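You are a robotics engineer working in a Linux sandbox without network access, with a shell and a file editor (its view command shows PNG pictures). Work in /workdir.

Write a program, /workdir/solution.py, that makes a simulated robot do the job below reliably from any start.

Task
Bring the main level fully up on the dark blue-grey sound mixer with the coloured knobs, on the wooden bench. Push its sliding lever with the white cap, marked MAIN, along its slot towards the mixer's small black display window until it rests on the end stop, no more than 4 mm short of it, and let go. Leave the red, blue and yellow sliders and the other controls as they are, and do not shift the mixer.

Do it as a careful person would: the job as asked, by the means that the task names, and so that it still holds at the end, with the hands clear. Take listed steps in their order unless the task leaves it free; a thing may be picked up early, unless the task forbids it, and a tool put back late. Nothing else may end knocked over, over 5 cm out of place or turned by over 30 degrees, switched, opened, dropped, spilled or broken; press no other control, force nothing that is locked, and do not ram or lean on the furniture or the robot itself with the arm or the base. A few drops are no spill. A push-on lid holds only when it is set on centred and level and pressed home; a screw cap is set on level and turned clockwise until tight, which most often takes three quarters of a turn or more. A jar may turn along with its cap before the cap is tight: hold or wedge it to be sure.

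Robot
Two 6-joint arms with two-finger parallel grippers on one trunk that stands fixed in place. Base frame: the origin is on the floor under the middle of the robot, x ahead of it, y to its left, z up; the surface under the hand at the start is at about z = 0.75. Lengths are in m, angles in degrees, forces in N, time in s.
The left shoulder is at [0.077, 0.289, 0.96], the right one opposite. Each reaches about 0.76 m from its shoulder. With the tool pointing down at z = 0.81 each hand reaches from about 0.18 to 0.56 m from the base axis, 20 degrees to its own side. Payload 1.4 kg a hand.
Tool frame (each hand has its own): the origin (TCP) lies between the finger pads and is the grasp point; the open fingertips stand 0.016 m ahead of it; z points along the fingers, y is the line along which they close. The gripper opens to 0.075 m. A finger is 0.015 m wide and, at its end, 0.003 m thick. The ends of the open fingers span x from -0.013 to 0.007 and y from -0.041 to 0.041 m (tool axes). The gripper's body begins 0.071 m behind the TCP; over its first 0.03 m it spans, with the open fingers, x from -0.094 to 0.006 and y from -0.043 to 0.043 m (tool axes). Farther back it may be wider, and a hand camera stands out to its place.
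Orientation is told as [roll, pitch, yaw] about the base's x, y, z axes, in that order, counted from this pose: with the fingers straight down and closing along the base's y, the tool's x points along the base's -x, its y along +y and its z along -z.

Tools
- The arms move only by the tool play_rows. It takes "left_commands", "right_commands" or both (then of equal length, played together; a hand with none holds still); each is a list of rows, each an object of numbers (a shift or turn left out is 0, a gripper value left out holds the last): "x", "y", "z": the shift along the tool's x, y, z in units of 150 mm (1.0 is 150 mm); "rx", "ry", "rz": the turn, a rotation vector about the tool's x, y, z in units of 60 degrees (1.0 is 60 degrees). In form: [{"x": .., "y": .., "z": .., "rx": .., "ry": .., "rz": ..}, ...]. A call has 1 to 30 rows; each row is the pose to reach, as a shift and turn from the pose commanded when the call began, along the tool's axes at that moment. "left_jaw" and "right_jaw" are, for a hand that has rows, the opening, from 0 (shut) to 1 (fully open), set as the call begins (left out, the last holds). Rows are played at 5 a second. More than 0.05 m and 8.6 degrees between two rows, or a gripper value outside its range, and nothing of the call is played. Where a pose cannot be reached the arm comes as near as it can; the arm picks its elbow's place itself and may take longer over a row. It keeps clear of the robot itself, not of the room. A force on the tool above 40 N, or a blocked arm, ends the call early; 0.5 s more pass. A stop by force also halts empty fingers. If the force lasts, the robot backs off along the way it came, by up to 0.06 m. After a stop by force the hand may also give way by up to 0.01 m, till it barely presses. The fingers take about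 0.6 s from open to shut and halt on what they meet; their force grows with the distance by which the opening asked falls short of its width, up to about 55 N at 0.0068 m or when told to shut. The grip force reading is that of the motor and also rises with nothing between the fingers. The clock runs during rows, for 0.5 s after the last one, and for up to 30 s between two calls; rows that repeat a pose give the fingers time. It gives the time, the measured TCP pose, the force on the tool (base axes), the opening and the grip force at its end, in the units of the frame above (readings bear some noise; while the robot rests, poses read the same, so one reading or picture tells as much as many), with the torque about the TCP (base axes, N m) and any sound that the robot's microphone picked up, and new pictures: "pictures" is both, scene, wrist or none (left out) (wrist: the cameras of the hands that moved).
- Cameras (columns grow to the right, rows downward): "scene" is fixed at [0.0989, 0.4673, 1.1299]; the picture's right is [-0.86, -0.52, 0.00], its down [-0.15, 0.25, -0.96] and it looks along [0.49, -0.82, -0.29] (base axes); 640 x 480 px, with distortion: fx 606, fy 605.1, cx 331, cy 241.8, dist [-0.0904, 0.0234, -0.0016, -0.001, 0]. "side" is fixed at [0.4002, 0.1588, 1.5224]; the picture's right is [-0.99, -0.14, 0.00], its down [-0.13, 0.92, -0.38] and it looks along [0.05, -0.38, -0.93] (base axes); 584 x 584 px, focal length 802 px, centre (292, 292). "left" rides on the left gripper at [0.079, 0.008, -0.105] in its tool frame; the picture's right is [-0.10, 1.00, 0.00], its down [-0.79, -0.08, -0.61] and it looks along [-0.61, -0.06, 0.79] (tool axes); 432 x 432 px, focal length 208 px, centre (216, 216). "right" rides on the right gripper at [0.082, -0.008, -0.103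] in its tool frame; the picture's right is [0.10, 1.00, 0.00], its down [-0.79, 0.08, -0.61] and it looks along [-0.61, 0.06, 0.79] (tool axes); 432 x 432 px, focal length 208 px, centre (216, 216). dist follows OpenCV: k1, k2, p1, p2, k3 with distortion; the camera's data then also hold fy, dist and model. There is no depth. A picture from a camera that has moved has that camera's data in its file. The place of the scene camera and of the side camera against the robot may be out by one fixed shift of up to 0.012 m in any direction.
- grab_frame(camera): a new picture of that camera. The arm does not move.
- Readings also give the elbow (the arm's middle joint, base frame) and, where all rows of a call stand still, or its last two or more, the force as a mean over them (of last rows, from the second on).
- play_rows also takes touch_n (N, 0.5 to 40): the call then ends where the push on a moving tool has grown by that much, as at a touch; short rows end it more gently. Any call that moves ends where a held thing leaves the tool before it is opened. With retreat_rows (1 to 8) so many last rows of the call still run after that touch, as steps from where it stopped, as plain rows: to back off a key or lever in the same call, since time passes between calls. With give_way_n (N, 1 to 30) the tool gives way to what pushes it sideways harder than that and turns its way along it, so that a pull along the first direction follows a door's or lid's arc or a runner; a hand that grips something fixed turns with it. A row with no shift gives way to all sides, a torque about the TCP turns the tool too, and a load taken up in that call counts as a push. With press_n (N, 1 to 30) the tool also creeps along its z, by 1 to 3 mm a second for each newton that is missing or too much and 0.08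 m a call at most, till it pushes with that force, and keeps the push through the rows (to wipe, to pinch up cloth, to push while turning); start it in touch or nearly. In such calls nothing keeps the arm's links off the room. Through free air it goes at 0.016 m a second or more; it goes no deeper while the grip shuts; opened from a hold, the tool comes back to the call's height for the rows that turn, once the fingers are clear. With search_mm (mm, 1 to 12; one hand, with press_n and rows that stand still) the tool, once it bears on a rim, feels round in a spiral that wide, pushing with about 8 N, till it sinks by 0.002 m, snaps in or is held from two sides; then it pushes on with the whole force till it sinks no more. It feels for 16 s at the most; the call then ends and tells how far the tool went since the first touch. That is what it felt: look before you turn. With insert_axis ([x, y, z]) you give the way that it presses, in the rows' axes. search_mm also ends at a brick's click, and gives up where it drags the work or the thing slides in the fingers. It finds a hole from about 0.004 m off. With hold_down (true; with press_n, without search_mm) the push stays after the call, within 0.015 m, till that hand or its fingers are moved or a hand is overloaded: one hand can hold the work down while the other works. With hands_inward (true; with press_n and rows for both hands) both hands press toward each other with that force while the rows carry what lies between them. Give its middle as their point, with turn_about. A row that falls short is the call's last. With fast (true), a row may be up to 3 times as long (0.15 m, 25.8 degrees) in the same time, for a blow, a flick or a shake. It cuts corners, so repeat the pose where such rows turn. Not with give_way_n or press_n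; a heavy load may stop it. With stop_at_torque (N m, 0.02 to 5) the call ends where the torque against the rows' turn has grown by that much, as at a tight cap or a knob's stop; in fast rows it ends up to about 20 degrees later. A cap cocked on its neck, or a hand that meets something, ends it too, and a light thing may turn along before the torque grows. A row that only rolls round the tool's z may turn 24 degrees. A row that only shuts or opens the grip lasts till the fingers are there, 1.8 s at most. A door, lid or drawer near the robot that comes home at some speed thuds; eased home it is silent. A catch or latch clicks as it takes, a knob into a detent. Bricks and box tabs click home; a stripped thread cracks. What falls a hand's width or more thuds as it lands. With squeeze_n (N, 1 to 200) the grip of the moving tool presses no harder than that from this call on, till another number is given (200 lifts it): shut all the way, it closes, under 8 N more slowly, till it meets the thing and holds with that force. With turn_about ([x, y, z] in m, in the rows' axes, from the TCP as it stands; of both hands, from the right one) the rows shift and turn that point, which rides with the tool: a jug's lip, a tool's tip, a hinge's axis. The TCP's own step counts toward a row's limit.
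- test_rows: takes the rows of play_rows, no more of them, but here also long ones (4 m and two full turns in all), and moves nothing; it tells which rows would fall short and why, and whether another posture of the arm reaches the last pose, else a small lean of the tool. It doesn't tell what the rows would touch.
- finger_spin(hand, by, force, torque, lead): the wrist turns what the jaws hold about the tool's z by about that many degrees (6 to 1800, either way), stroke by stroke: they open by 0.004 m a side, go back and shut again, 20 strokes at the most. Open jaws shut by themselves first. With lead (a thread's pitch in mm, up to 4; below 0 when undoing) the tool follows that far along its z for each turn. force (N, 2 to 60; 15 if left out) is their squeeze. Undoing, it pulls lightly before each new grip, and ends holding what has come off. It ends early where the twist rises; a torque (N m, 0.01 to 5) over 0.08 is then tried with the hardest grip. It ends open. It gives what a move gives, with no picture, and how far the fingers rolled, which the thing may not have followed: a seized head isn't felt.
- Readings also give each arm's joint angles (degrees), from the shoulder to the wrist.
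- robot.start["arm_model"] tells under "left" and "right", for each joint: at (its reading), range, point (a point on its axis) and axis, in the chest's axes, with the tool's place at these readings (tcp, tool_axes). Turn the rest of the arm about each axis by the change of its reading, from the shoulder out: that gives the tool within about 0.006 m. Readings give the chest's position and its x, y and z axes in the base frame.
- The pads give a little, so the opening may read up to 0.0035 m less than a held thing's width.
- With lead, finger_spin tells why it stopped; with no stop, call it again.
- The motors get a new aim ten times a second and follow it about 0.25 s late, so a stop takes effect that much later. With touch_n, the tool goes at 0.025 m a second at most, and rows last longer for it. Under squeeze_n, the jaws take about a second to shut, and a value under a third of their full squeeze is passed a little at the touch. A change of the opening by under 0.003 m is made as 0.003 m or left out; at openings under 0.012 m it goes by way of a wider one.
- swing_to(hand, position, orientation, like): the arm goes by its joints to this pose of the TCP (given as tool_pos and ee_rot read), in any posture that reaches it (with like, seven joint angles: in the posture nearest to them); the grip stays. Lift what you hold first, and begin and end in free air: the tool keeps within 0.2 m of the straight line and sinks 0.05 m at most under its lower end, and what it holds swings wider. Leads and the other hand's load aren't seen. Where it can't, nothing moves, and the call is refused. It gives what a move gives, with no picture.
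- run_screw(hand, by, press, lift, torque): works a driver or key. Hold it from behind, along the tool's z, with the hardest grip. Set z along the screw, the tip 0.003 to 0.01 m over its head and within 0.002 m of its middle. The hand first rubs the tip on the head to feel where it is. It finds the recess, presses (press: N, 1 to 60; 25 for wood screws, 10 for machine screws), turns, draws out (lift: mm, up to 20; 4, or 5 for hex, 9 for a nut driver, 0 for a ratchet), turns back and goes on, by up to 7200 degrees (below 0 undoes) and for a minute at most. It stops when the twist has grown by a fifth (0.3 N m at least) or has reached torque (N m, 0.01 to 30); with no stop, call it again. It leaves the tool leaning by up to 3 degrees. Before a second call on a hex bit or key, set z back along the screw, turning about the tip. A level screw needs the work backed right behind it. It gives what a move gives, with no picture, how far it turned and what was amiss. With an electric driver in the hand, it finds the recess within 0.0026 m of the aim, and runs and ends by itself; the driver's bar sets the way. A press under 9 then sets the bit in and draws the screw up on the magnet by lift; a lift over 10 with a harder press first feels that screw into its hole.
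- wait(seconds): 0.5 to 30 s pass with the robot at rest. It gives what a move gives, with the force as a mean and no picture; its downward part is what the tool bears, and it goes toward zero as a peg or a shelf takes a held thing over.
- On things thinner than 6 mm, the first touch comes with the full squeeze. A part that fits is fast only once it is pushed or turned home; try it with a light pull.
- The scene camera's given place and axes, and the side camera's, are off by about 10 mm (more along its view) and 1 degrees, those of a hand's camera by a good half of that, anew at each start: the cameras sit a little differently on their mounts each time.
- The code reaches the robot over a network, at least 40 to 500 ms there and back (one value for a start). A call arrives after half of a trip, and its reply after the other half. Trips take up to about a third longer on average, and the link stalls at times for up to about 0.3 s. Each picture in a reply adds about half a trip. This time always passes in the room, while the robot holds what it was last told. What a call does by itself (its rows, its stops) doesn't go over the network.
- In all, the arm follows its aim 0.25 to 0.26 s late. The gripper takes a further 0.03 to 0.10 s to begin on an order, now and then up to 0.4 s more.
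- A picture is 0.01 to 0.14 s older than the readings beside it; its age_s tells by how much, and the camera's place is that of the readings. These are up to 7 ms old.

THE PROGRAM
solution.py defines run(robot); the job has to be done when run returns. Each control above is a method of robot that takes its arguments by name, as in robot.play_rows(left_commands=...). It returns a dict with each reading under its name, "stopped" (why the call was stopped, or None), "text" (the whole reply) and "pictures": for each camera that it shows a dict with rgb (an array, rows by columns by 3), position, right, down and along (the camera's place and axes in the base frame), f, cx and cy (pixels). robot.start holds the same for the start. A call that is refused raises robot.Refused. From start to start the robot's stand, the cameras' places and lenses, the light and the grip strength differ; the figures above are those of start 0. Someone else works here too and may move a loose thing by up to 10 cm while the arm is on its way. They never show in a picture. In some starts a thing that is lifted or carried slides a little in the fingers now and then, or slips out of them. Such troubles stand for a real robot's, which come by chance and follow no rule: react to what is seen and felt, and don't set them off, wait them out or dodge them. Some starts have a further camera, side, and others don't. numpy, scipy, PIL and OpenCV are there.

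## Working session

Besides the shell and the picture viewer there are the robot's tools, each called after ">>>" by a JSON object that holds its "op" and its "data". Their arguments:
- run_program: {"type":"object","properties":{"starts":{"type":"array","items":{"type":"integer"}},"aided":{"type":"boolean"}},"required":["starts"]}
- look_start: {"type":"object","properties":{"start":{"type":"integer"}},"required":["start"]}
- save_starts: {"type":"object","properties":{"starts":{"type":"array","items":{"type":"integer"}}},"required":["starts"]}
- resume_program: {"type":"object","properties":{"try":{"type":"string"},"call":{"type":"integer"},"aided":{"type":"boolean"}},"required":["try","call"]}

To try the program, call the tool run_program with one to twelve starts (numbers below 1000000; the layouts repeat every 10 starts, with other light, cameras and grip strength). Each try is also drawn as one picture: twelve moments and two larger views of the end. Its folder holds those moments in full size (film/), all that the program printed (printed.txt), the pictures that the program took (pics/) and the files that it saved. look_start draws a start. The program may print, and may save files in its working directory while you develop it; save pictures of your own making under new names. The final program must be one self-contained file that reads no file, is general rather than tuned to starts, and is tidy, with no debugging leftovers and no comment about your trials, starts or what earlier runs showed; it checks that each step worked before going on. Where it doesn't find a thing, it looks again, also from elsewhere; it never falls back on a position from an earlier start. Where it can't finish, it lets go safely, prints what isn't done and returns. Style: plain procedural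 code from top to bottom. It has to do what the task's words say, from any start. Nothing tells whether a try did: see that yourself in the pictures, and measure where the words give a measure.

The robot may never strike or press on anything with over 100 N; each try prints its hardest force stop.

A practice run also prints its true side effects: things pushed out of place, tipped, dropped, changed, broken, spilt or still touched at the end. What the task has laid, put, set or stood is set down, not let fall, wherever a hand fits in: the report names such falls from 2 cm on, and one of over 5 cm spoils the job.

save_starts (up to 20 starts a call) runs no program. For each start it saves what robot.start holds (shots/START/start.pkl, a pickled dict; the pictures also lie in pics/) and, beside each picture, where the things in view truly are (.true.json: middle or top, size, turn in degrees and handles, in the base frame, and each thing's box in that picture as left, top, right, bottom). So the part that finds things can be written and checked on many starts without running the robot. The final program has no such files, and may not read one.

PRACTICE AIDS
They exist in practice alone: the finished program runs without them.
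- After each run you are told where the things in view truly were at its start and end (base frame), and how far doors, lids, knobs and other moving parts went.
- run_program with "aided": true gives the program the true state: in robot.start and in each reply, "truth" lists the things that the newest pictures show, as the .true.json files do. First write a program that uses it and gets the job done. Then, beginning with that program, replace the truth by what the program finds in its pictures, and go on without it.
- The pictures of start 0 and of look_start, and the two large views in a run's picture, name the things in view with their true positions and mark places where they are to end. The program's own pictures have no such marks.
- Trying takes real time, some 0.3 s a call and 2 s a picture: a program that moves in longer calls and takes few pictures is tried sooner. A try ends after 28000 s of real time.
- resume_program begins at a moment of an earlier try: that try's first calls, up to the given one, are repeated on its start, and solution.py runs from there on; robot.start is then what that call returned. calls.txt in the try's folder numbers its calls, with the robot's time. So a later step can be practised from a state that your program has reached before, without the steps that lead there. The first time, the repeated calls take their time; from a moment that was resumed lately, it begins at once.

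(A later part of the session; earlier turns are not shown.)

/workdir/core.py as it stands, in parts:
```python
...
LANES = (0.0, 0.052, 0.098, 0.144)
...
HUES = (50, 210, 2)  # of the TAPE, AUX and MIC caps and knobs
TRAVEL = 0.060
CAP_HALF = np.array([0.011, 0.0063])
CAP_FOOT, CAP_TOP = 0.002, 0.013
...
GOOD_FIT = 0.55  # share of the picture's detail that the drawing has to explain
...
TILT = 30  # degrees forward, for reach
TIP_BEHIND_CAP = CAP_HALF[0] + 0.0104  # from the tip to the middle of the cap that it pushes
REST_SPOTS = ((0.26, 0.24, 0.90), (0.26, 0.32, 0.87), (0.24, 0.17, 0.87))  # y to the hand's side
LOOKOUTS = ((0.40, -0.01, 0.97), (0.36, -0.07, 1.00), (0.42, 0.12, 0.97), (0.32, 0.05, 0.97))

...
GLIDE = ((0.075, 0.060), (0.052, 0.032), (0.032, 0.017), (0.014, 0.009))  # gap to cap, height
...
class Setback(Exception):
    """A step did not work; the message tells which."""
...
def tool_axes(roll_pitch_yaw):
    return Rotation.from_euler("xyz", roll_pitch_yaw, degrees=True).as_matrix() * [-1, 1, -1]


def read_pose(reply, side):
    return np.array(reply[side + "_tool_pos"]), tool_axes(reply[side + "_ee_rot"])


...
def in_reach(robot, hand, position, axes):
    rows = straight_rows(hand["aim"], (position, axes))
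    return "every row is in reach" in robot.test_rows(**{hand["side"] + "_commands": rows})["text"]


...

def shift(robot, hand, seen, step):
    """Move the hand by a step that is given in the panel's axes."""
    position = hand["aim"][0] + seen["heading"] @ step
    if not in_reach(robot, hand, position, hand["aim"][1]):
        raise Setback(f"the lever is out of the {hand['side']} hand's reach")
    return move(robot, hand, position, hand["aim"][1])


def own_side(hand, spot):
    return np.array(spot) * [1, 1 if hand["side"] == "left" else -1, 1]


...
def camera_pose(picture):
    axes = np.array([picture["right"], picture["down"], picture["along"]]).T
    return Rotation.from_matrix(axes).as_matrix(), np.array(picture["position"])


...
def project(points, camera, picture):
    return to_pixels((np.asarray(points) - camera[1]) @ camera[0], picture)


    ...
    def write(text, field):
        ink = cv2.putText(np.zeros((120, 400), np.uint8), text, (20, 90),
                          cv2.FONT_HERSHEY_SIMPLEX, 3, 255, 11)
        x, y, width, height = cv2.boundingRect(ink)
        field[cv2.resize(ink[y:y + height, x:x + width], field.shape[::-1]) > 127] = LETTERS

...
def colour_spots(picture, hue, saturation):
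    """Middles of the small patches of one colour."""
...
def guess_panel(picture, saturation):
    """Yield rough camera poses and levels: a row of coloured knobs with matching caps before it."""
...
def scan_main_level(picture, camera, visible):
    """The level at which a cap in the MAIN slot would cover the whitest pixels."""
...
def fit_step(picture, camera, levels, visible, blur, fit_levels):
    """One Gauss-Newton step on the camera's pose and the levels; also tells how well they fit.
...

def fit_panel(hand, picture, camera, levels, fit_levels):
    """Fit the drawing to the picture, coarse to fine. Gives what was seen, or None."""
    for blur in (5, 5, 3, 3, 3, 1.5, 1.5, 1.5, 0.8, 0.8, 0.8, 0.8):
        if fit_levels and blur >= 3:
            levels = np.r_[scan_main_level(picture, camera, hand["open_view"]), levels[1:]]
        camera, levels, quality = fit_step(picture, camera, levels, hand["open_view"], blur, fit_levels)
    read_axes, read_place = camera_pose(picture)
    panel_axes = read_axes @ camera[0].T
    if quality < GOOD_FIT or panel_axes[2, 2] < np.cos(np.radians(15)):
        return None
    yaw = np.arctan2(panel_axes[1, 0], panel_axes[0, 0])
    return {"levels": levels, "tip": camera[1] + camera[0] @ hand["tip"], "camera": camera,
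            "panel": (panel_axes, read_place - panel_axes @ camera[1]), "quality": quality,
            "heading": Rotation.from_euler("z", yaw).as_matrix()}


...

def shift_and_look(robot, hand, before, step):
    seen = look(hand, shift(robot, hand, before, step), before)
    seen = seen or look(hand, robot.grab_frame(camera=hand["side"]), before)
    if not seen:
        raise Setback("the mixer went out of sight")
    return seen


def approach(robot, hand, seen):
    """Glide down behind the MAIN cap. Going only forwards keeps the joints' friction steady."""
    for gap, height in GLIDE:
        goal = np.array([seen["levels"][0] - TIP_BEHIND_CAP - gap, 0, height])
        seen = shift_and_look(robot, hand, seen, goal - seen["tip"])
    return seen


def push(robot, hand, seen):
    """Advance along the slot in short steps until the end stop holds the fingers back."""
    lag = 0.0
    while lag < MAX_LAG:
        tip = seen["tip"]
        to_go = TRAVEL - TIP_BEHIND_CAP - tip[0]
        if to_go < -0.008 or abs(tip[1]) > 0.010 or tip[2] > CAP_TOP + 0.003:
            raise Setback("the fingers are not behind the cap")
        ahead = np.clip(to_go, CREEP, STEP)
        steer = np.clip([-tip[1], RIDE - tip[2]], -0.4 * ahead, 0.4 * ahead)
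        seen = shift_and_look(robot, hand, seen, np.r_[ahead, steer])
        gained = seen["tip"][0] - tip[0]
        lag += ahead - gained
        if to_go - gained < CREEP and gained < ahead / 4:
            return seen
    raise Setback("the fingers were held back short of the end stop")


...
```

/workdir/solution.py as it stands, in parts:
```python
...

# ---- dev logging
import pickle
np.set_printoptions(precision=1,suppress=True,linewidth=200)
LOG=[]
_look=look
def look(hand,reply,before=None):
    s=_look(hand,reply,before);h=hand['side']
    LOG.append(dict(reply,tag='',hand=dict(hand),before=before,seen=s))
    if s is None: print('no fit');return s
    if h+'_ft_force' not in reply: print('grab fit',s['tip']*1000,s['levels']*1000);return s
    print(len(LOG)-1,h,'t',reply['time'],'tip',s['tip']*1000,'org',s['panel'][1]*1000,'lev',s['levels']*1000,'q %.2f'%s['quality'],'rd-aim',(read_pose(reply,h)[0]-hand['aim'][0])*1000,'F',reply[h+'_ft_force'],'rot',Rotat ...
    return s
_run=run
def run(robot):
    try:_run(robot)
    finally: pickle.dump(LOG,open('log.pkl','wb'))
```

View /workdir/runs/006_start2/film.png

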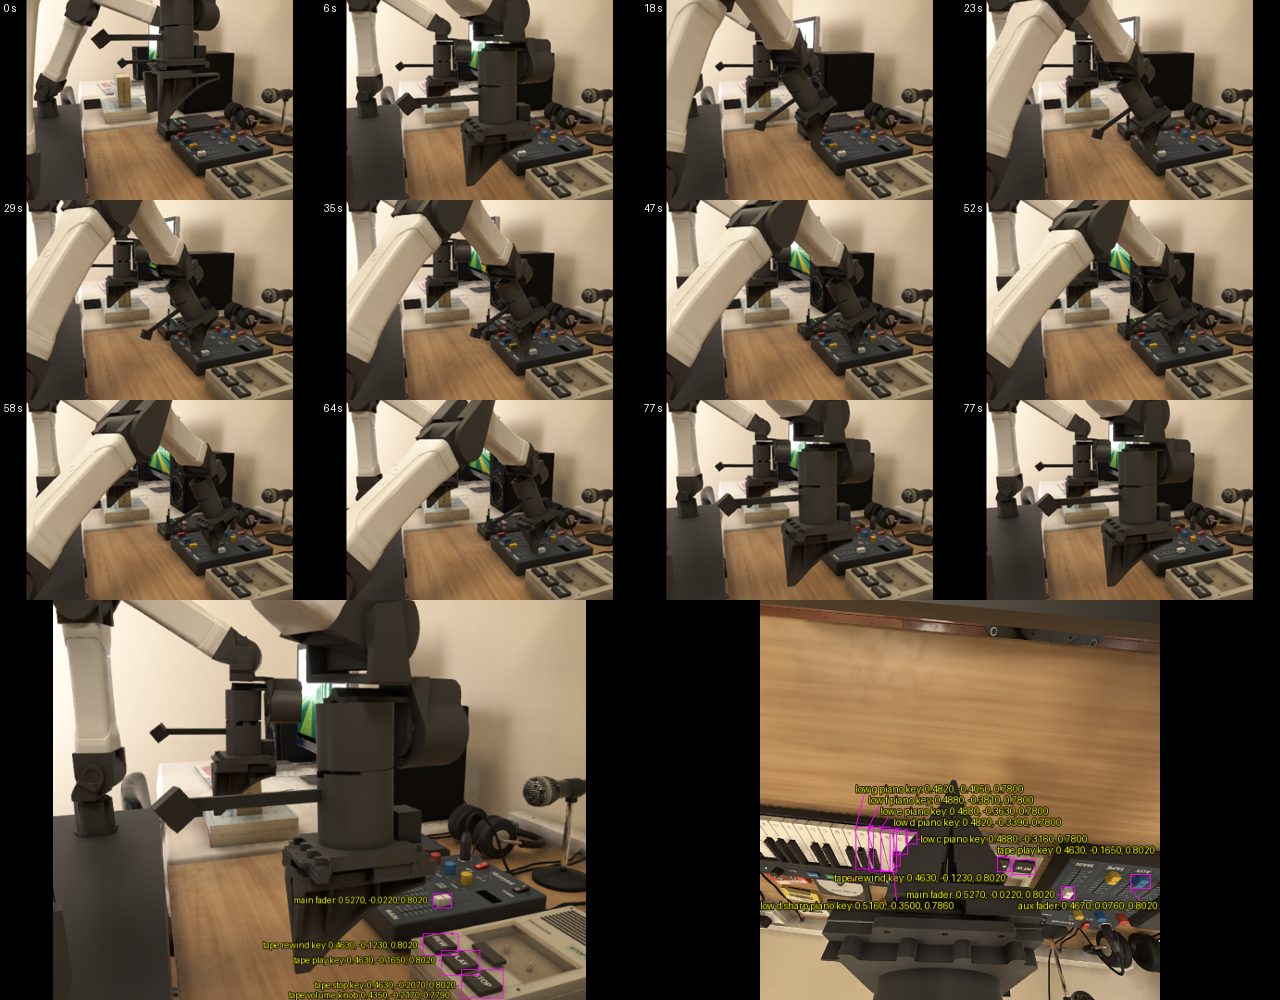

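```bash
cd /workdir && cat > off2.py <<'E'
import pickle,sys,numpy as np,cv2
from core import *
np.set_printoptions(precision=1,suppress=True,linewidth=200)
L=pickle.load(open(sys.argv[1]+'/log.pkl','rb'))
ims=[]
for i in map(int,sys.argv[2:]):
    r=L[i];h=r['hand'];p=r['pictures'][h['side']]
    im=cv2.resize(p['rgb'][:260,:,::-1],None,fx=2,fy=2,interpolation=cv2.INTER_CUBIC)
    for sat,col in((0.42,(0,255,0)),(0.52,(255,0,255)),(0.33,(255,255,0))):
        for hue in HUES:
            sp=colour_spots(p,hue,sat)
            if sat==0.42:
                for x,y in sp: cv2.circle(im,(int(2*x),int(2*y)),3,col,1)
            print(i,sat,hue,sp.round().tolist())
        g=list(guess_panel(p,sat));print(' guesses',len(g),[ (c[1]*1000,l*1000) for c,l in g])
    ims.append(im)
while len(ims)%2: ims.append(ims[0]*0)
cv2.imwrite('view/a.png',np.vstack([np.hstack(ims[i:i+2]) for i in range(0,len(ims),2)]))
E
python off2.py runs/007_start6 0 13 14 15
```

```text
0 0.42 50 [[237.0, 141.0], [71.0, 140.0], [138.0, 151.0], [29.0, 195.0], [226.0, 190.0]]
0 0.42 210 [[269.0, 144.0], [66.0, 190.0], [246.0, 194.0]]
0 0.42 2 [[301.0, 150.0], [73.0, 172.0], [344.0, 171.0], [88.0, 192.0], [269.0, 197.0], [240.0, 205.0]]
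 guesses 1 [(array([-213.5,   27.5,  240.5]), array([0. , 4.8, 1. , 0. ]))]
0 0.52 50 [[237.0, 141.0], [39.0, 192.0], [8.0, 193.0]]
0 0.52 210 [[270.0, 140.0], [63.0, 187.0], [69.0, 194.0], [246.0, 193.0]]
0 0.52 2 [[301.0, 149.0], [73.0, 172.0], [344.0, 171.0], [88.0, 192.0], [269.0, 197.0], [240.0, 206.0]]
 guesses 0 []
0 0.33 50 [[51.0, 105.0], [151.0, 110.0], [129.0, 121.0], [237.0, 141.0], [26.0, 161.0], [160.0, 177.0], [29.0, 196.0], [226.0, 190.0], [337.0, 262.0], [340.0, 279.0], [338.0, 303.0], [345.0, 297.0], [32.0, 334.0], [17.0, 334.0], [86.0, 342.0], [15.0, 345.0], [34.0, 346.0], [114.0, 344.0], [42.0, 356.0], [20.0, 358.0], [11.0, 363.0], [34.0, 364.0], [13.0, 371.0], [15.0, 398.0], [4.0, 398.0], [52.0, 429.0]]
0 0.33 210 [[269.0, 145.0], [66.0, 190.0], [246.0, 194.0]]
0 0.33 2 [[301.0, 150.0], [73.0, 173.0], [344.0, 172.0], [88.0, 192.0], [269.0, 197.0], [240.0, 205.0]]
 guesses 1 [(array([-213.9,   25.6,  238.2]), array([0. , 4.3, 1.3, 0. ]))]
13 0.42 50 [[236.0, 144.0], [71.0, 143.0], [137.0, 153.0], [28.0, 197.0]]
13 0.42 210 [[269.0, 148.0], [64.0, 192.0], [246.0, 197.0]]
13 0.42 2 [[301.0, 153.0], [71.0, 175.0], [345.0, 175.0], [86.0, 194.0], [268.0, 201.0], [239.0, 209.0]]
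 guesses 0 []
13 0.52 50 [[236.0, 144.0], [37.0, 194.0], [6.0, 194.0]]
13 0.52 210 [[271.0, 144.0], [61.0, 189.0], [245.0, 196.0], [67.0, 196.0]]
13 0.52 2 [[301.0, 153.0], [72.0, 174.0], [344.0, 175.0], [86.0, 194.0], [268.0, 201.0], [238.0, 210.0]]
 guesses 0 []
13 0.33 50 [[90.0, 109.0], [118.0, 116.0], [126.0, 118.0], [116.0, 123.0], [236.0, 144.0], [7.0, 181.0], [28.0, 197.0], [150.0, 229.0], [156.0, 235.0], [340.0, 267.0], [340.0, 302.0], [51.0, 338.0], [73.0, 345.0], [22.0, 368.0], [31.0, 404.0]]
13 0.33 210 [[269.0, 149.0], [65.0, 192.0], [246.0, 197.0]]
13 0.33 2 [[301.0, 154.0], [71.0, 175.0], [345.0, 175.0], [86.0, 194.0], [268.0, 201.0], [238.0, 209.0]]
 guesses 0 []
14 0.42 50 [[196.0, 140.0], [63.0, 149.0], [114.0, 149.0], [68.0, 155.0], [25.0, 190.0], [195.0, 186.0]]
14 0.42 210 [[225.0, 143.0], [57.0, 184.0]]
14 0.42 2 [[253.0, 148.0], [62.0, 168.0], [300.0, 168.0], [76.0, 187.0], [237.0, 191.0]]
 guesses 0 []
14 0.52 50 [[196.0, 140.0], [32.0, 187.0], [5.0, 188.0], [195.0, 186.0]]
14 0.52 210 [[226.0, 140.0], [54.0, 181.0], [59.0, 188.0]]
14 0.52 2 [[253.0, 148.0], [62.0, 168.0], [300.0, 168.0], [76.0, 186.0], [237.0, 191.0]]
 guesses 0 []
14 0.33 50 [[18.0, 105.0], [119.0, 103.0], [196.0, 139.0], [130.0, 135.0], [134.0, 148.0], [5.0, 156.0], [19.0, 158.0], [81.0, 166.0], [144.0, 176.0], [24.0, 190.0], [195.0, 186.0], [144.0, 186.0], [307.0, 247.0], [316.0, 252.0], [309.0, 255.0], [313.0, 280.0], [320.0, 302.0], [46.0, 317.0], [30.0, 321.0], [416.0, 340.0], [44.0, 329.0], [90.0, 333.0], [30.0, 336.0], [117.0, 339.0], [43.0, 338.0], [54.0, 340.0], [126.0, 340.0], [76.0, 342.0], [101.0, 343.0], [18.0, 344.0], [82.0, 347.0], [20.0, 350.0], [110.0, 348.0], [40.0, 362.0], [14.0, 364.0], [29.0, 368.0], [14.0, 379.0], [6.0, 389.0]]
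14 0.33 210 [[225.0, 143.0], [57.0, 185.0]]
14 0.33 2 [[254.0, 148.0], [62.0, 168.0], [300.0, 168.0], [76.0, 187.0], [237.0, 191.0]]
 guesses 0 []
15 0.42 50 [[333.0, 145.0], [9.0, 186.0], [72.0, 199.0], [289.0, 197.0]]
15 0.42 210 [[366.0, 149.0], [117.0, 194.0], [312.0, 199.0]]
15 0.42 2 [[397.0, 155.0], [13.0, 152.0], [128.0, 177.0], [422.0, 176.0], [138.0, 196.0], [335.0, 202.0], [297.0, 211.0]]
 guesses 1 [(array([-187.7, -112.4,  217.9]), array([0. , 1.8, 0. , 2.1]))]
15 0.52 50 [[333.0, 145.0], [9.0, 185.0], [74.0, 197.0], [289.0, 197.0]]
15 0.52 210 [[368.0, 144.0], [115.0, 191.0], [312.0, 198.0]]
15 0.52 2 [[397.0, 154.0], [14.0, 152.0], [128.0, 177.0], [422.0, 176.0], [138.0, 196.0], [335.0, 202.0], [297.0, 211.0]]
 guesses 1 [(array([-172.5, -115.8,  222.9]), array([0. , 7.8, 0. , 6. ]))]
15 0.33 50 [[11.0, 109.0], [141.0, 115.0], [47.0, 116.0], [232.0, 118.0], [20.0, 122.0], [30.0, 128.0], [69.0, 132.0], [165.0, 156.0], [11.0, 127.0], [3.0, 132.0], [176.0, 130.0], [236.0, 132.0], [16.0, 132.0], [192.0, 132.0], [333.0, 145.0], [171.0, 146.0], [84.0, 146.0], [205.0, 149.0], [215.0, 166.0], [49.0, 165.0], [98.0, 166.0], [78.0, 172.0], [61.0, 181.0], [9.0, 187.0], [182.0, 195.0], [71.0, 199.0], [289.0, 197.0], [361.0, 252.0], [379.0, 256.0], [381.0, 303.0], [25.0, 317.0], [3.0, 323.0], [24.0, 340.0], [6.0, 343.0], [29.0, 349.0]]
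15 0.33 210 [[366.0, 150.0], [117.0, 194.0], [312.0, 199.0]]
15 0.33 2 [[397.0, 154.0], [14.0, 152.0], [128.0, 177.0], [422.0, 176.0], [138.0, 196.0], [335.0, 202.0], [298.0, 210.0]]
 guesses 1 [(array([-191.1, -111.7,  214.1]), array([0. , 0. , 0. , 1.3]))]
```

View /workdir/view/a.png

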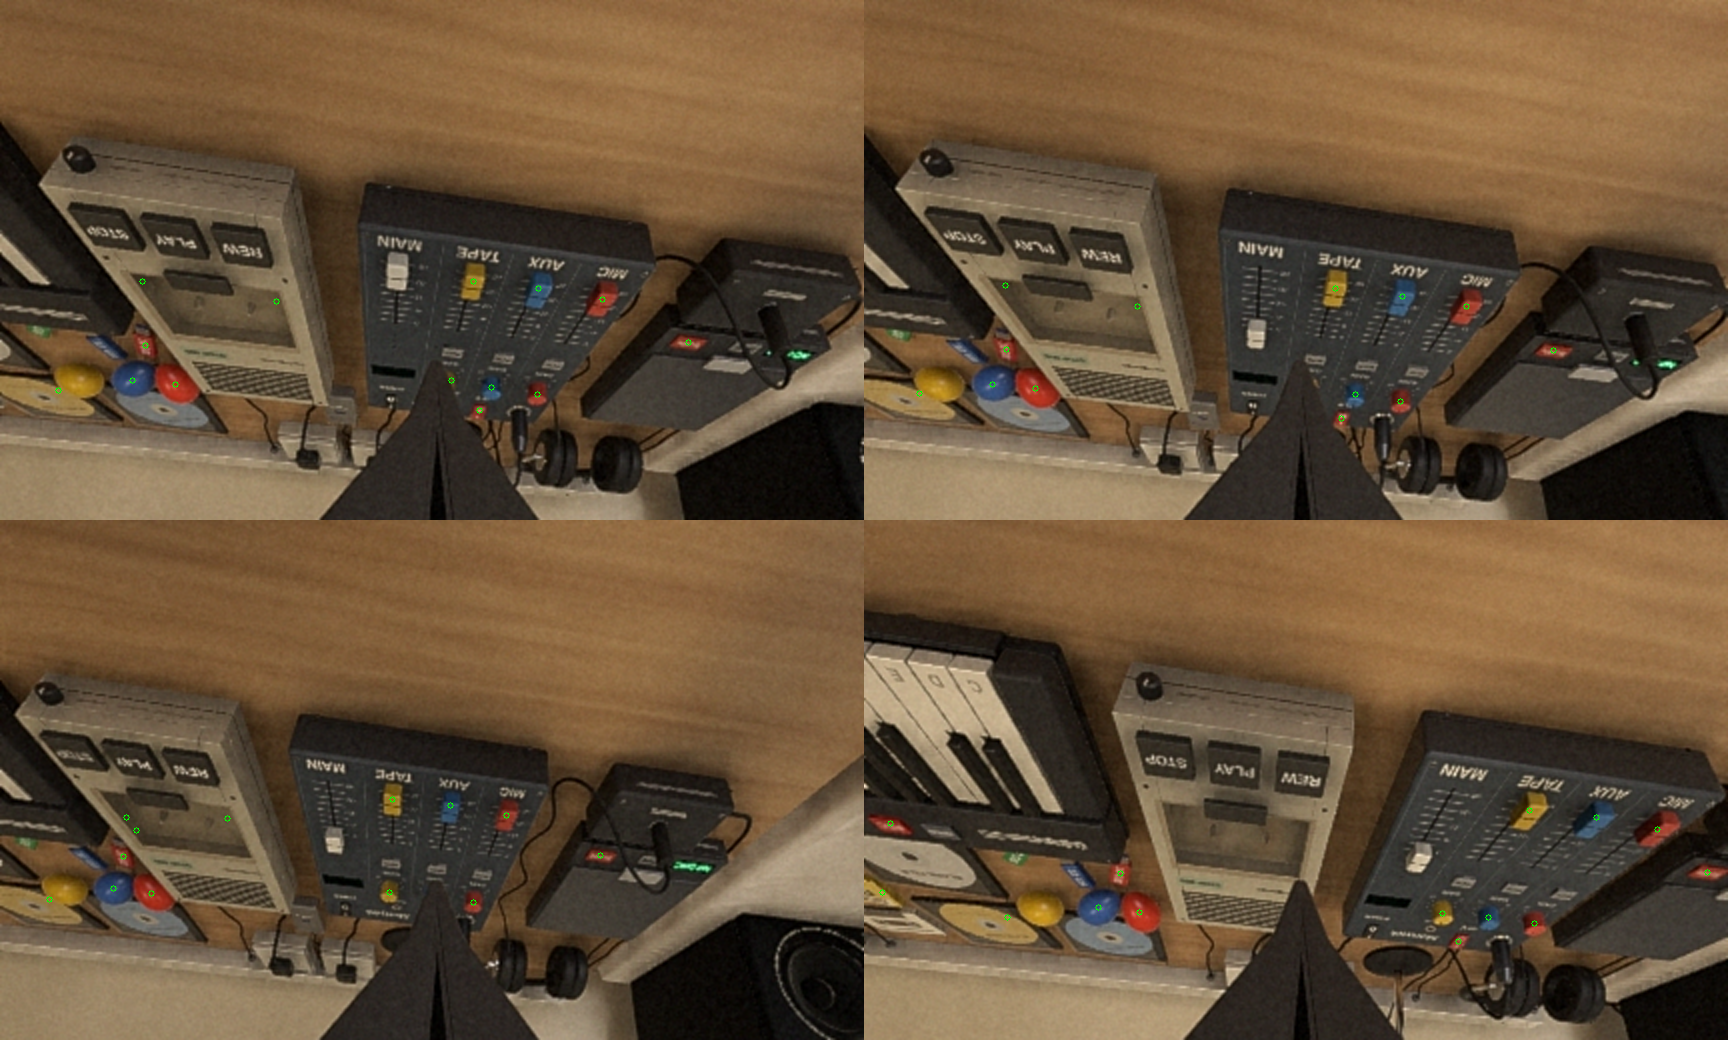

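```bash
cd /workdir && cp core.py core_v2.py && python - <<'E'
s=open('core.py').read()
s=s.replace('''TIP_BEHIND_CAP = CAP_HALF[0] + 0.0104  # from the tip to the middle of the cap that it pushes''','''TIP_BEHIND_CAP = 0.0235  # from the tip to the middle of the cap that the tilted fingers push''')
s=s.replace('''LOOKOUTS = ((0.40, -0.01, 0.97), (0.36, -0.07, 1.00), (0.42, 0.12, 0.97), (0.32, 0.05, 0.97))''','''LOOKOUTS = ((0.41, -0.06, 0.97), (0.42, -0.13, 0.97), (0.42, 0.01, 0.99), (0.40, 0.09, 1.00),
            (0.33, -0.06, 0.97))''')
a=s.index('def fit_panel(')
b=s.index('def shift_and_look(')
s=s[:a]+'''def tape_cap_is_yellow(picture, camera, levels):
    """The lanes look much alike; this colour tells that the drawing is not a lane off."""
    pixel = project((levels[1], LANES[1], (CAP_FOOT + CAP_TOP) / 2), camera, picture) - 0.5
    patch = cv2.getRectSubPix(picture["rgb"], (5, 5), pixel.tolist())
    colour = np.float32(patch.mean(axis=(0, 1), keepdims=True) / 255)
    hue, saturation, _ = cv2.cvtColor(colour, cv2.COLOR_RGB2HSV)[0, 0]
    return abs(hue - HUES[0]) < 25 and saturation > 0.45


def fit_panel(hand, picture, camera, levels, fit_levels):
    """Fit the drawing to the picture, coarse to fine. Gives what was seen, or None."""
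    for blur in (5, 5, 3, 3, 3, 1.5, 1.5, 1.5, 0.8, 0.8, 0.8, 0.8):
        if fit_levels and blur >= 3:
            levels = np.r_[scan_main_level(picture, camera, hand["open_view"]), levels[1:]]
        camera, levels, quality = fit_step(picture, camera, levels, hand["open_view"], blur, fit_levels)
    read_axes, read_place = camera_pose(picture)
    panel_axes = read_axes @ camera[0].T
    lies_flat = panel_axes[2, 2] > np.cos(np.radians(15))
    if not (quality > GOOD_FIT and lies_flat and tape_cap_is_yellow(picture, camera, levels)):
        return None
    yaw = np.arctan2(panel_axes[1, 0], panel_axes[0, 0])
    return {"levels": levels, "tip": camera[1] + camera[0] @ hand["tip"], "camera": camera,
            "panel": (panel_axes, read_place - panel_axes @ camera[1]), "quality": quality,
            "heading": Rotation.from_euler("z", yaw).as_matrix()}


def find_panel(hand, picture):
    """Search the whole picture for the panel, and read its levels."""
    for saturation in (0.42, 0.52, 0.33):
        for camera, levels in guess_panel(picture, saturation):
            seen = fit_panel(hand, picture, camera, levels, fit_levels=True)
            if seen:
                return seen
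    return None


def follow_panel(hand, picture, before):
    """Find the panel where it was before. The levels are kept: the fingers may hide the cap."""
    (axes, place), (panel_axes, origin) = camera_pose(picture), before["panel"]
    camera = panel_axes.T @ axes, (place - origin) @ panel_axes
    return fit_panel(hand, picture, camera, before["levels"], fit_levels=False)


# ---------------------------------------------------------------- the job

def survey(robot, hand):
    """Find the mixer and read its levels from high up, where the fingers don't hide the slot."""
    axes = tool_axes([0, -TILT, 0])
    slot_ends = [(-CAP_HALF[0], 0, 0), (TRAVEL + CAP_HALF[0], 0, CAP_TOP)]
    for spot in LOOKOUTS:
        if not in_reach(robot, hand, spot, axes):
            continue
        picture = move(robot, hand, spot, axes)["pictures"][hand["side"]]
        seen = find_panel(hand, picture)
        if seen:
            pixels = np.float32([project(slot_ends, seen["camera"], picture)])
            if cv2.remap(np.float32(hand["open_view"]), pixels, None, cv2.INTER_NEAREST).all():
                print("Levels in mm:", np.round(seen["levels"] * 1000, 1))
                return seen
    raise Setback(f"the {hand['side']} hand's camera got no clear view of the mixer")


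'''+s[b:]
a=s.index('def shift_and_look(')
b=s.index('def push(')
s=s[:a]+'''def shift_and_look(robot, hand, before, step):
    """Move the hand by a step that is given in the panel's axes, and see where the tip got to."""
    side, axes = hand["side"], hand["aim"][1]
    position = hand["aim"][0] + before["heading"] @ step
    if not in_reach(robot, hand, position, axes):
        raise Setback(f"the lever is out of the {side} hand's reach")
    seen = (follow_panel(hand, move(robot, hand, position, axes)["pictures"][side], before)
            or follow_panel(hand, robot.grab_frame(camera=side)["pictures"][side], before))
    if not seen or np.linalg.norm(seen["tip"] - before["tip"] - step) > 0.025:
        raise Setback("the mixer is not where it was")
    return seen


def approach(robot, hand, seen):
    """Glide down behind the MAIN cap. Going only forwards keeps the joints' friction steady."""
    for gap, height in GLIDE:
        goal = np.array([seen["levels"][0] - TIP_BEHIND_CAP - gap, 0, height])
        seen = shift_and_look(robot, hand, seen, goal - seen["tip"])
    return seen


'''+s[b:]
a=s.index('def shift(robot')
b=s.index('def own_side')
s=s[:a]+s[b:]
open('core.py','w').write(s)
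open('devhook.txt','w').write('''
# ---- dev logging
import pickle
np.set_printoptions(precision=1,suppress=True,linewidth=200)
LOG=[];LAST={}
_move=move
def move(robot,hand,*a,**k):
    r=_move(robot,hand,*a,**k);LAST.clear();LAST.update(r);return r
def _wrap(f):
    def g(hand,picture,before=None):
        s=f(hand,picture,before) if before else f(hand,picture);h=hand['side']
        LOG.append(dict(LAST,pictures={h:picture},tag='',hand=dict(hand),before=before,seen=s))
        if s is None: print('no fit');return s
        print(len(LOG)-1,h,'tip',s['tip']*1000,'q %.2f'%s['quality'],'rd-aim',(read_pose(LAST,h)[0]-hand['aim'][0])*1000,'F',LAST[h+'_ft_force'])
        return s
    return g
find_panel=_wrap(find_panel);follow_panel=_wrap(follow_panel)
_run=run
def run(robot):
    try:_run(robot)
    finally: pickle.dump(LOG,open('log.pkl','wb'))
''')
E
nproc
cat > off3.py <<'E'
import os
os.environ['OMP_NUM_THREADS']='1';os.environ['OPENBLAS_NUM_THREADS']='1'
import pickle,sys,numpy as np,cv2,glob
cv2.setNumThreads(1)
import core
from core import *
from multiprocessing import Pool
np.set_printoptions(precision=1,suppress=True,linewidth=200)
core.GOOD_FIT=-1
yel=core.tape_cap_is_yellow
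core.tape_cap_is_yellow=lambda *a:True
R=[r for f in sorted(glob.glob('runs/007_*/log.pkl')) for r in pickle.load(open(f,'rb')) if r['before'] and r['seen']]
def job(k):
    rng=np.random.default_rng(k);r=R[rng.integers(len(R))];h=r['hand'];p=r['pictures'][h['side']]
    if k%3==0: off=np.array([rng.normal()*.004,rng.choice([-.049,.049])+rng.normal()*.004,0])
    else:
        a=rng.uniform(0,6.28);off=np.array([np.cos(a),np.sin(a),0])*rng.uniform(0.003,0.04 if k%3==1 else 0.1)
    b=dict(r['before']);b['panel']=(b['panel'][0],b['panel'][1]+off)
    try:s=follow_panel(h,p,b)
    except Exception as e: return k,off,'EXC '+repr(e)
    if s is None: return k,off,None
    return k,off,(np.linalg.norm(s['tip']-r['seen']['tip']),s['quality'],yel(p,s['camera'],s['levels']),r['seen']['quality'],r['seen']['tip'][2])
print('true yellow',np.mean([yel(r['pictures'][r['hand']['side']],r['seen']['camera'],r['seen']['levels']) for r in R]))
with Pool(os.cpu_count()) as P: out=P.map(job,range(150))
print('none',sum(o[2] is None for o in out),'exc',[o for o in out if isinstance(o[2],str)])
o2=[o for o in out if isinstance(o[2],tuple)]
print('converged from',np.sort([np.linalg.norm(o[1])*1000 for o in o2 if o[2][0]<0.001]))
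for o in sorted([o for o in o2 if o[2][0]>=0.001],key=lambda o:-o[2][1])[:25]: print(o[1]*1000,'err %.1f q %.2f yel %s trueq %.2f h %.0f'%(o[2][0]*1000,*o[2][1:4],o[2][4]*1000))
E
time python off3.py
```

```text
2
true yellow 1.0
none 0 exc []
converged from [ 3.7  5.4  5.6  6.3  6.5  6.6  7.5  8.3  9.6  9.7 11.  11.1 12.  13.1 13.3 14.3 15.2]
[-2.1 42.3  0. ] err 58.0 q 0.60 yel False trueq 0.90 h 53
[ -1.4 -45.8   0. ] err 50.9 q 0.51 yel False trueq 0.88 h 63
[-2.5 49.3  0. ] err 54.4 q 0.50 yel False trueq 0.81 h 9
[ 7.1 48.9  0. ] err 54.7 q 0.49 yel False trueq 0.81 h 9
[-0.5 51.6  0. ] err 56.5 q 0.48 yel False trueq 0.78 h 29
[ 3.1 52.9  0. ] err 56.2 q 0.48 yel False trueq 0.86 h 66
[ 1.  42.4  0. ] err 52.5 q 0.47 yel False trueq 0.79 h 5
[-1.5 54.2  0. ] err 59.3 q 0.45 yel False trueq 0.76 h 27
[ -1.2 -50.1   0. ] err 47.6 q 0.42 yel False trueq 0.81 h 9
[61.5 17.7  0. ] err 68.4 q 0.40 yel False trueq 0.78 h 4
[21.1 16.9  0. ] err 4.6 q 0.40 yel True trueq 0.76 h 27
[  1.4 -53.7   0. ] err 52.3 q 0.38 yel True trueq 0.81 h 9
[ 2.7 49.3  0. ] err 55.0 q 0.38 yel False trueq 0.70 h 6
[ 1.8 55.2  0. ] err 55.2 q 0.38 yel False trueq 0.70 h 6
[  1.6 -47.4   0. ] err 47.1 q 0.37 yel False trueq 0.90 h 53
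[ 1.4 59.6  0. ] err 59.7 q 0.36 yel False trueq 0.72 h 9
[-4.2 52.   0. ] err 55.7 q 0.36 yel False trueq 0.71 h 5
[ 18.1 -27.1   0. ] err 32.2 q 0.35 yel False trueq 0.84 h 34
[ -6.9 -50.3   0. ] err 48.1 q 0.34 yel False trueq 0.77 h 11
[ 8.3 -8.6  0. ] err 7.8 q 0.32 yel True trueq 0.70 h 6
[25.4 11.5  0. ] err 8.6 q 0.31 yel True trueq 0.79 h 15
[  3.1 -51.9   0. ] err 47.6 q 0.30 yel False trueq 0.70 h 6
[-0.5 50.9  0. ] err 54.3 q 0.30 yel False trueq 0.76 h 4
[ 1.5 48.3  0. ] err 53.6 q 0.30 yel False trueq 0.77 h 5
[-6.9 43.9  0. ] err 53.5 q 0.30 yel False trueq 0.78 h 3
real	1m23.556s
user	2m27.892s
sys	0m13.768s
```

```bash
cd /workdir && cat > off4.py <<'E'
import pickle,sys,numpy as np,glob
from core import *
np.set_printoptions(precision=1,suppress=True,linewidth=200)
for f in sorted(glob.glob('runs/007_*/log.pkl'))+['runs/005_start2/log.pkl']:
    L=pickle.load(open(f,'rb'));out=[]
    for a,b in zip(L,L[1:]):
        if not (b['before'] and a['seen'] and b['seen']) or a['hand']['side']!=b['hand']['side']: continue
        side=a['hand']['side']
        A,B=camera_pose(a['pictures'][side]),camera_pose(b['pictures'][side])
        cam=lambda r,C:(C[1]-r['seen']['panel'][1])@r['seen']['panel'][0]
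        true=cam(b,B)
        p1=(B[1]-a['seen']['panel'][1])@a['seen']['panel'][0]
        p2=cam(a,A)+(B[1]-A[1])@a['seen']['heading']
        out.append((np.linalg.norm(p1-true),np.linalg.norm(p2-true)))
    out=np.array(out)*1000
    print(f,'old',out[:5,0],out[:,0].max().round(1),'new',out[:5,1],out[:,1].max().round(1))
E
python off4.py
```

```text
runs/007_start0/log.pkl old [5.5 2.8 1.1 0.6 0.7] 5.5 new [2.7 1.4 0.2 0.2 0.4] 2.7
runs/007_start1/log.pkl old [6.  2.9 1.9 1.2 1. ] 6.0 new [3.3 3.1 1.  1.4 0.7] 3.3
runs/007_start3/log.pkl old [5.6 2.4 2.5 0.9 0.8] 5.6 new [3.5 1.2 1.2 0.5 0.3] 3.5
runs/007_start4/log.pkl old [1.2 2.8 0.4 0.8 0.7] 2.8 new [1.5 2.2 0.1 0.9 0.6] 2.2
runs/007_start5/log.pkl old [5.3 2.1 0.7 0.6 0.9] 5.3 new [0.6 1.6 1.6 0.9 0.9] 1.6
runs/007_start6/log.pkl old [3.4 2.4 1.6 0.8 0.7] 3.4 new [1.8 1.9 1.4 0.6 0.5] 1.9
runs/005_start2/log.pkl old [4.8 3.6 2.5 0.4 1.4] 10.2 new [0.7 2.6 1.2 0.2 1.3] 10.9
```

```bash
cd /workdir && python - <<'E'
s=open('core.py').read()
s=s.replace('''    read_axes, read_place = camera_pose(picture)
    panel_axes = read_axes @ camera[0].T
''','''    panel_axes = camera_pose(picture)[0] @ camera[0].T
''')
s=s.replace('''    return {"levels": levels, "tip": camera[1] + camera[0] @ hand["tip"], "camera": camera,
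            "panel": (panel_axes, read_place - panel_axes @ camera[1]), "quality": quality,
            "heading": Rotation.from_euler("z", yaw).as_matrix()}
''','''    return {"levels": levels, "tip": camera[1] + camera[0] @ hand["tip"], "camera": camera,
            "picture": picture, "heading": Rotation.from_euler("z", yaw).as_matrix(), "quality": quality}
''')
s=s.replace('''    (axes, place), (panel_axes, origin) = camera_pose(picture), before["panel"]
    camera = panel_axes.T @ axes, (place - origin) @ panel_axes
''','''    (old_axes, old_place), (axes, place) = camera_pose(before["picture"]), camera_pose(picture)
    camera = (before["camera"][0] @ old_axes.T @ axes,
              before["camera"][1] + (place - old_place) @ before["heading"])
''')
open('core.py','w').write(s)
E
cat core.py devhook.txt > solution.py; python -c "import solution"
```

```text
(no output)
```

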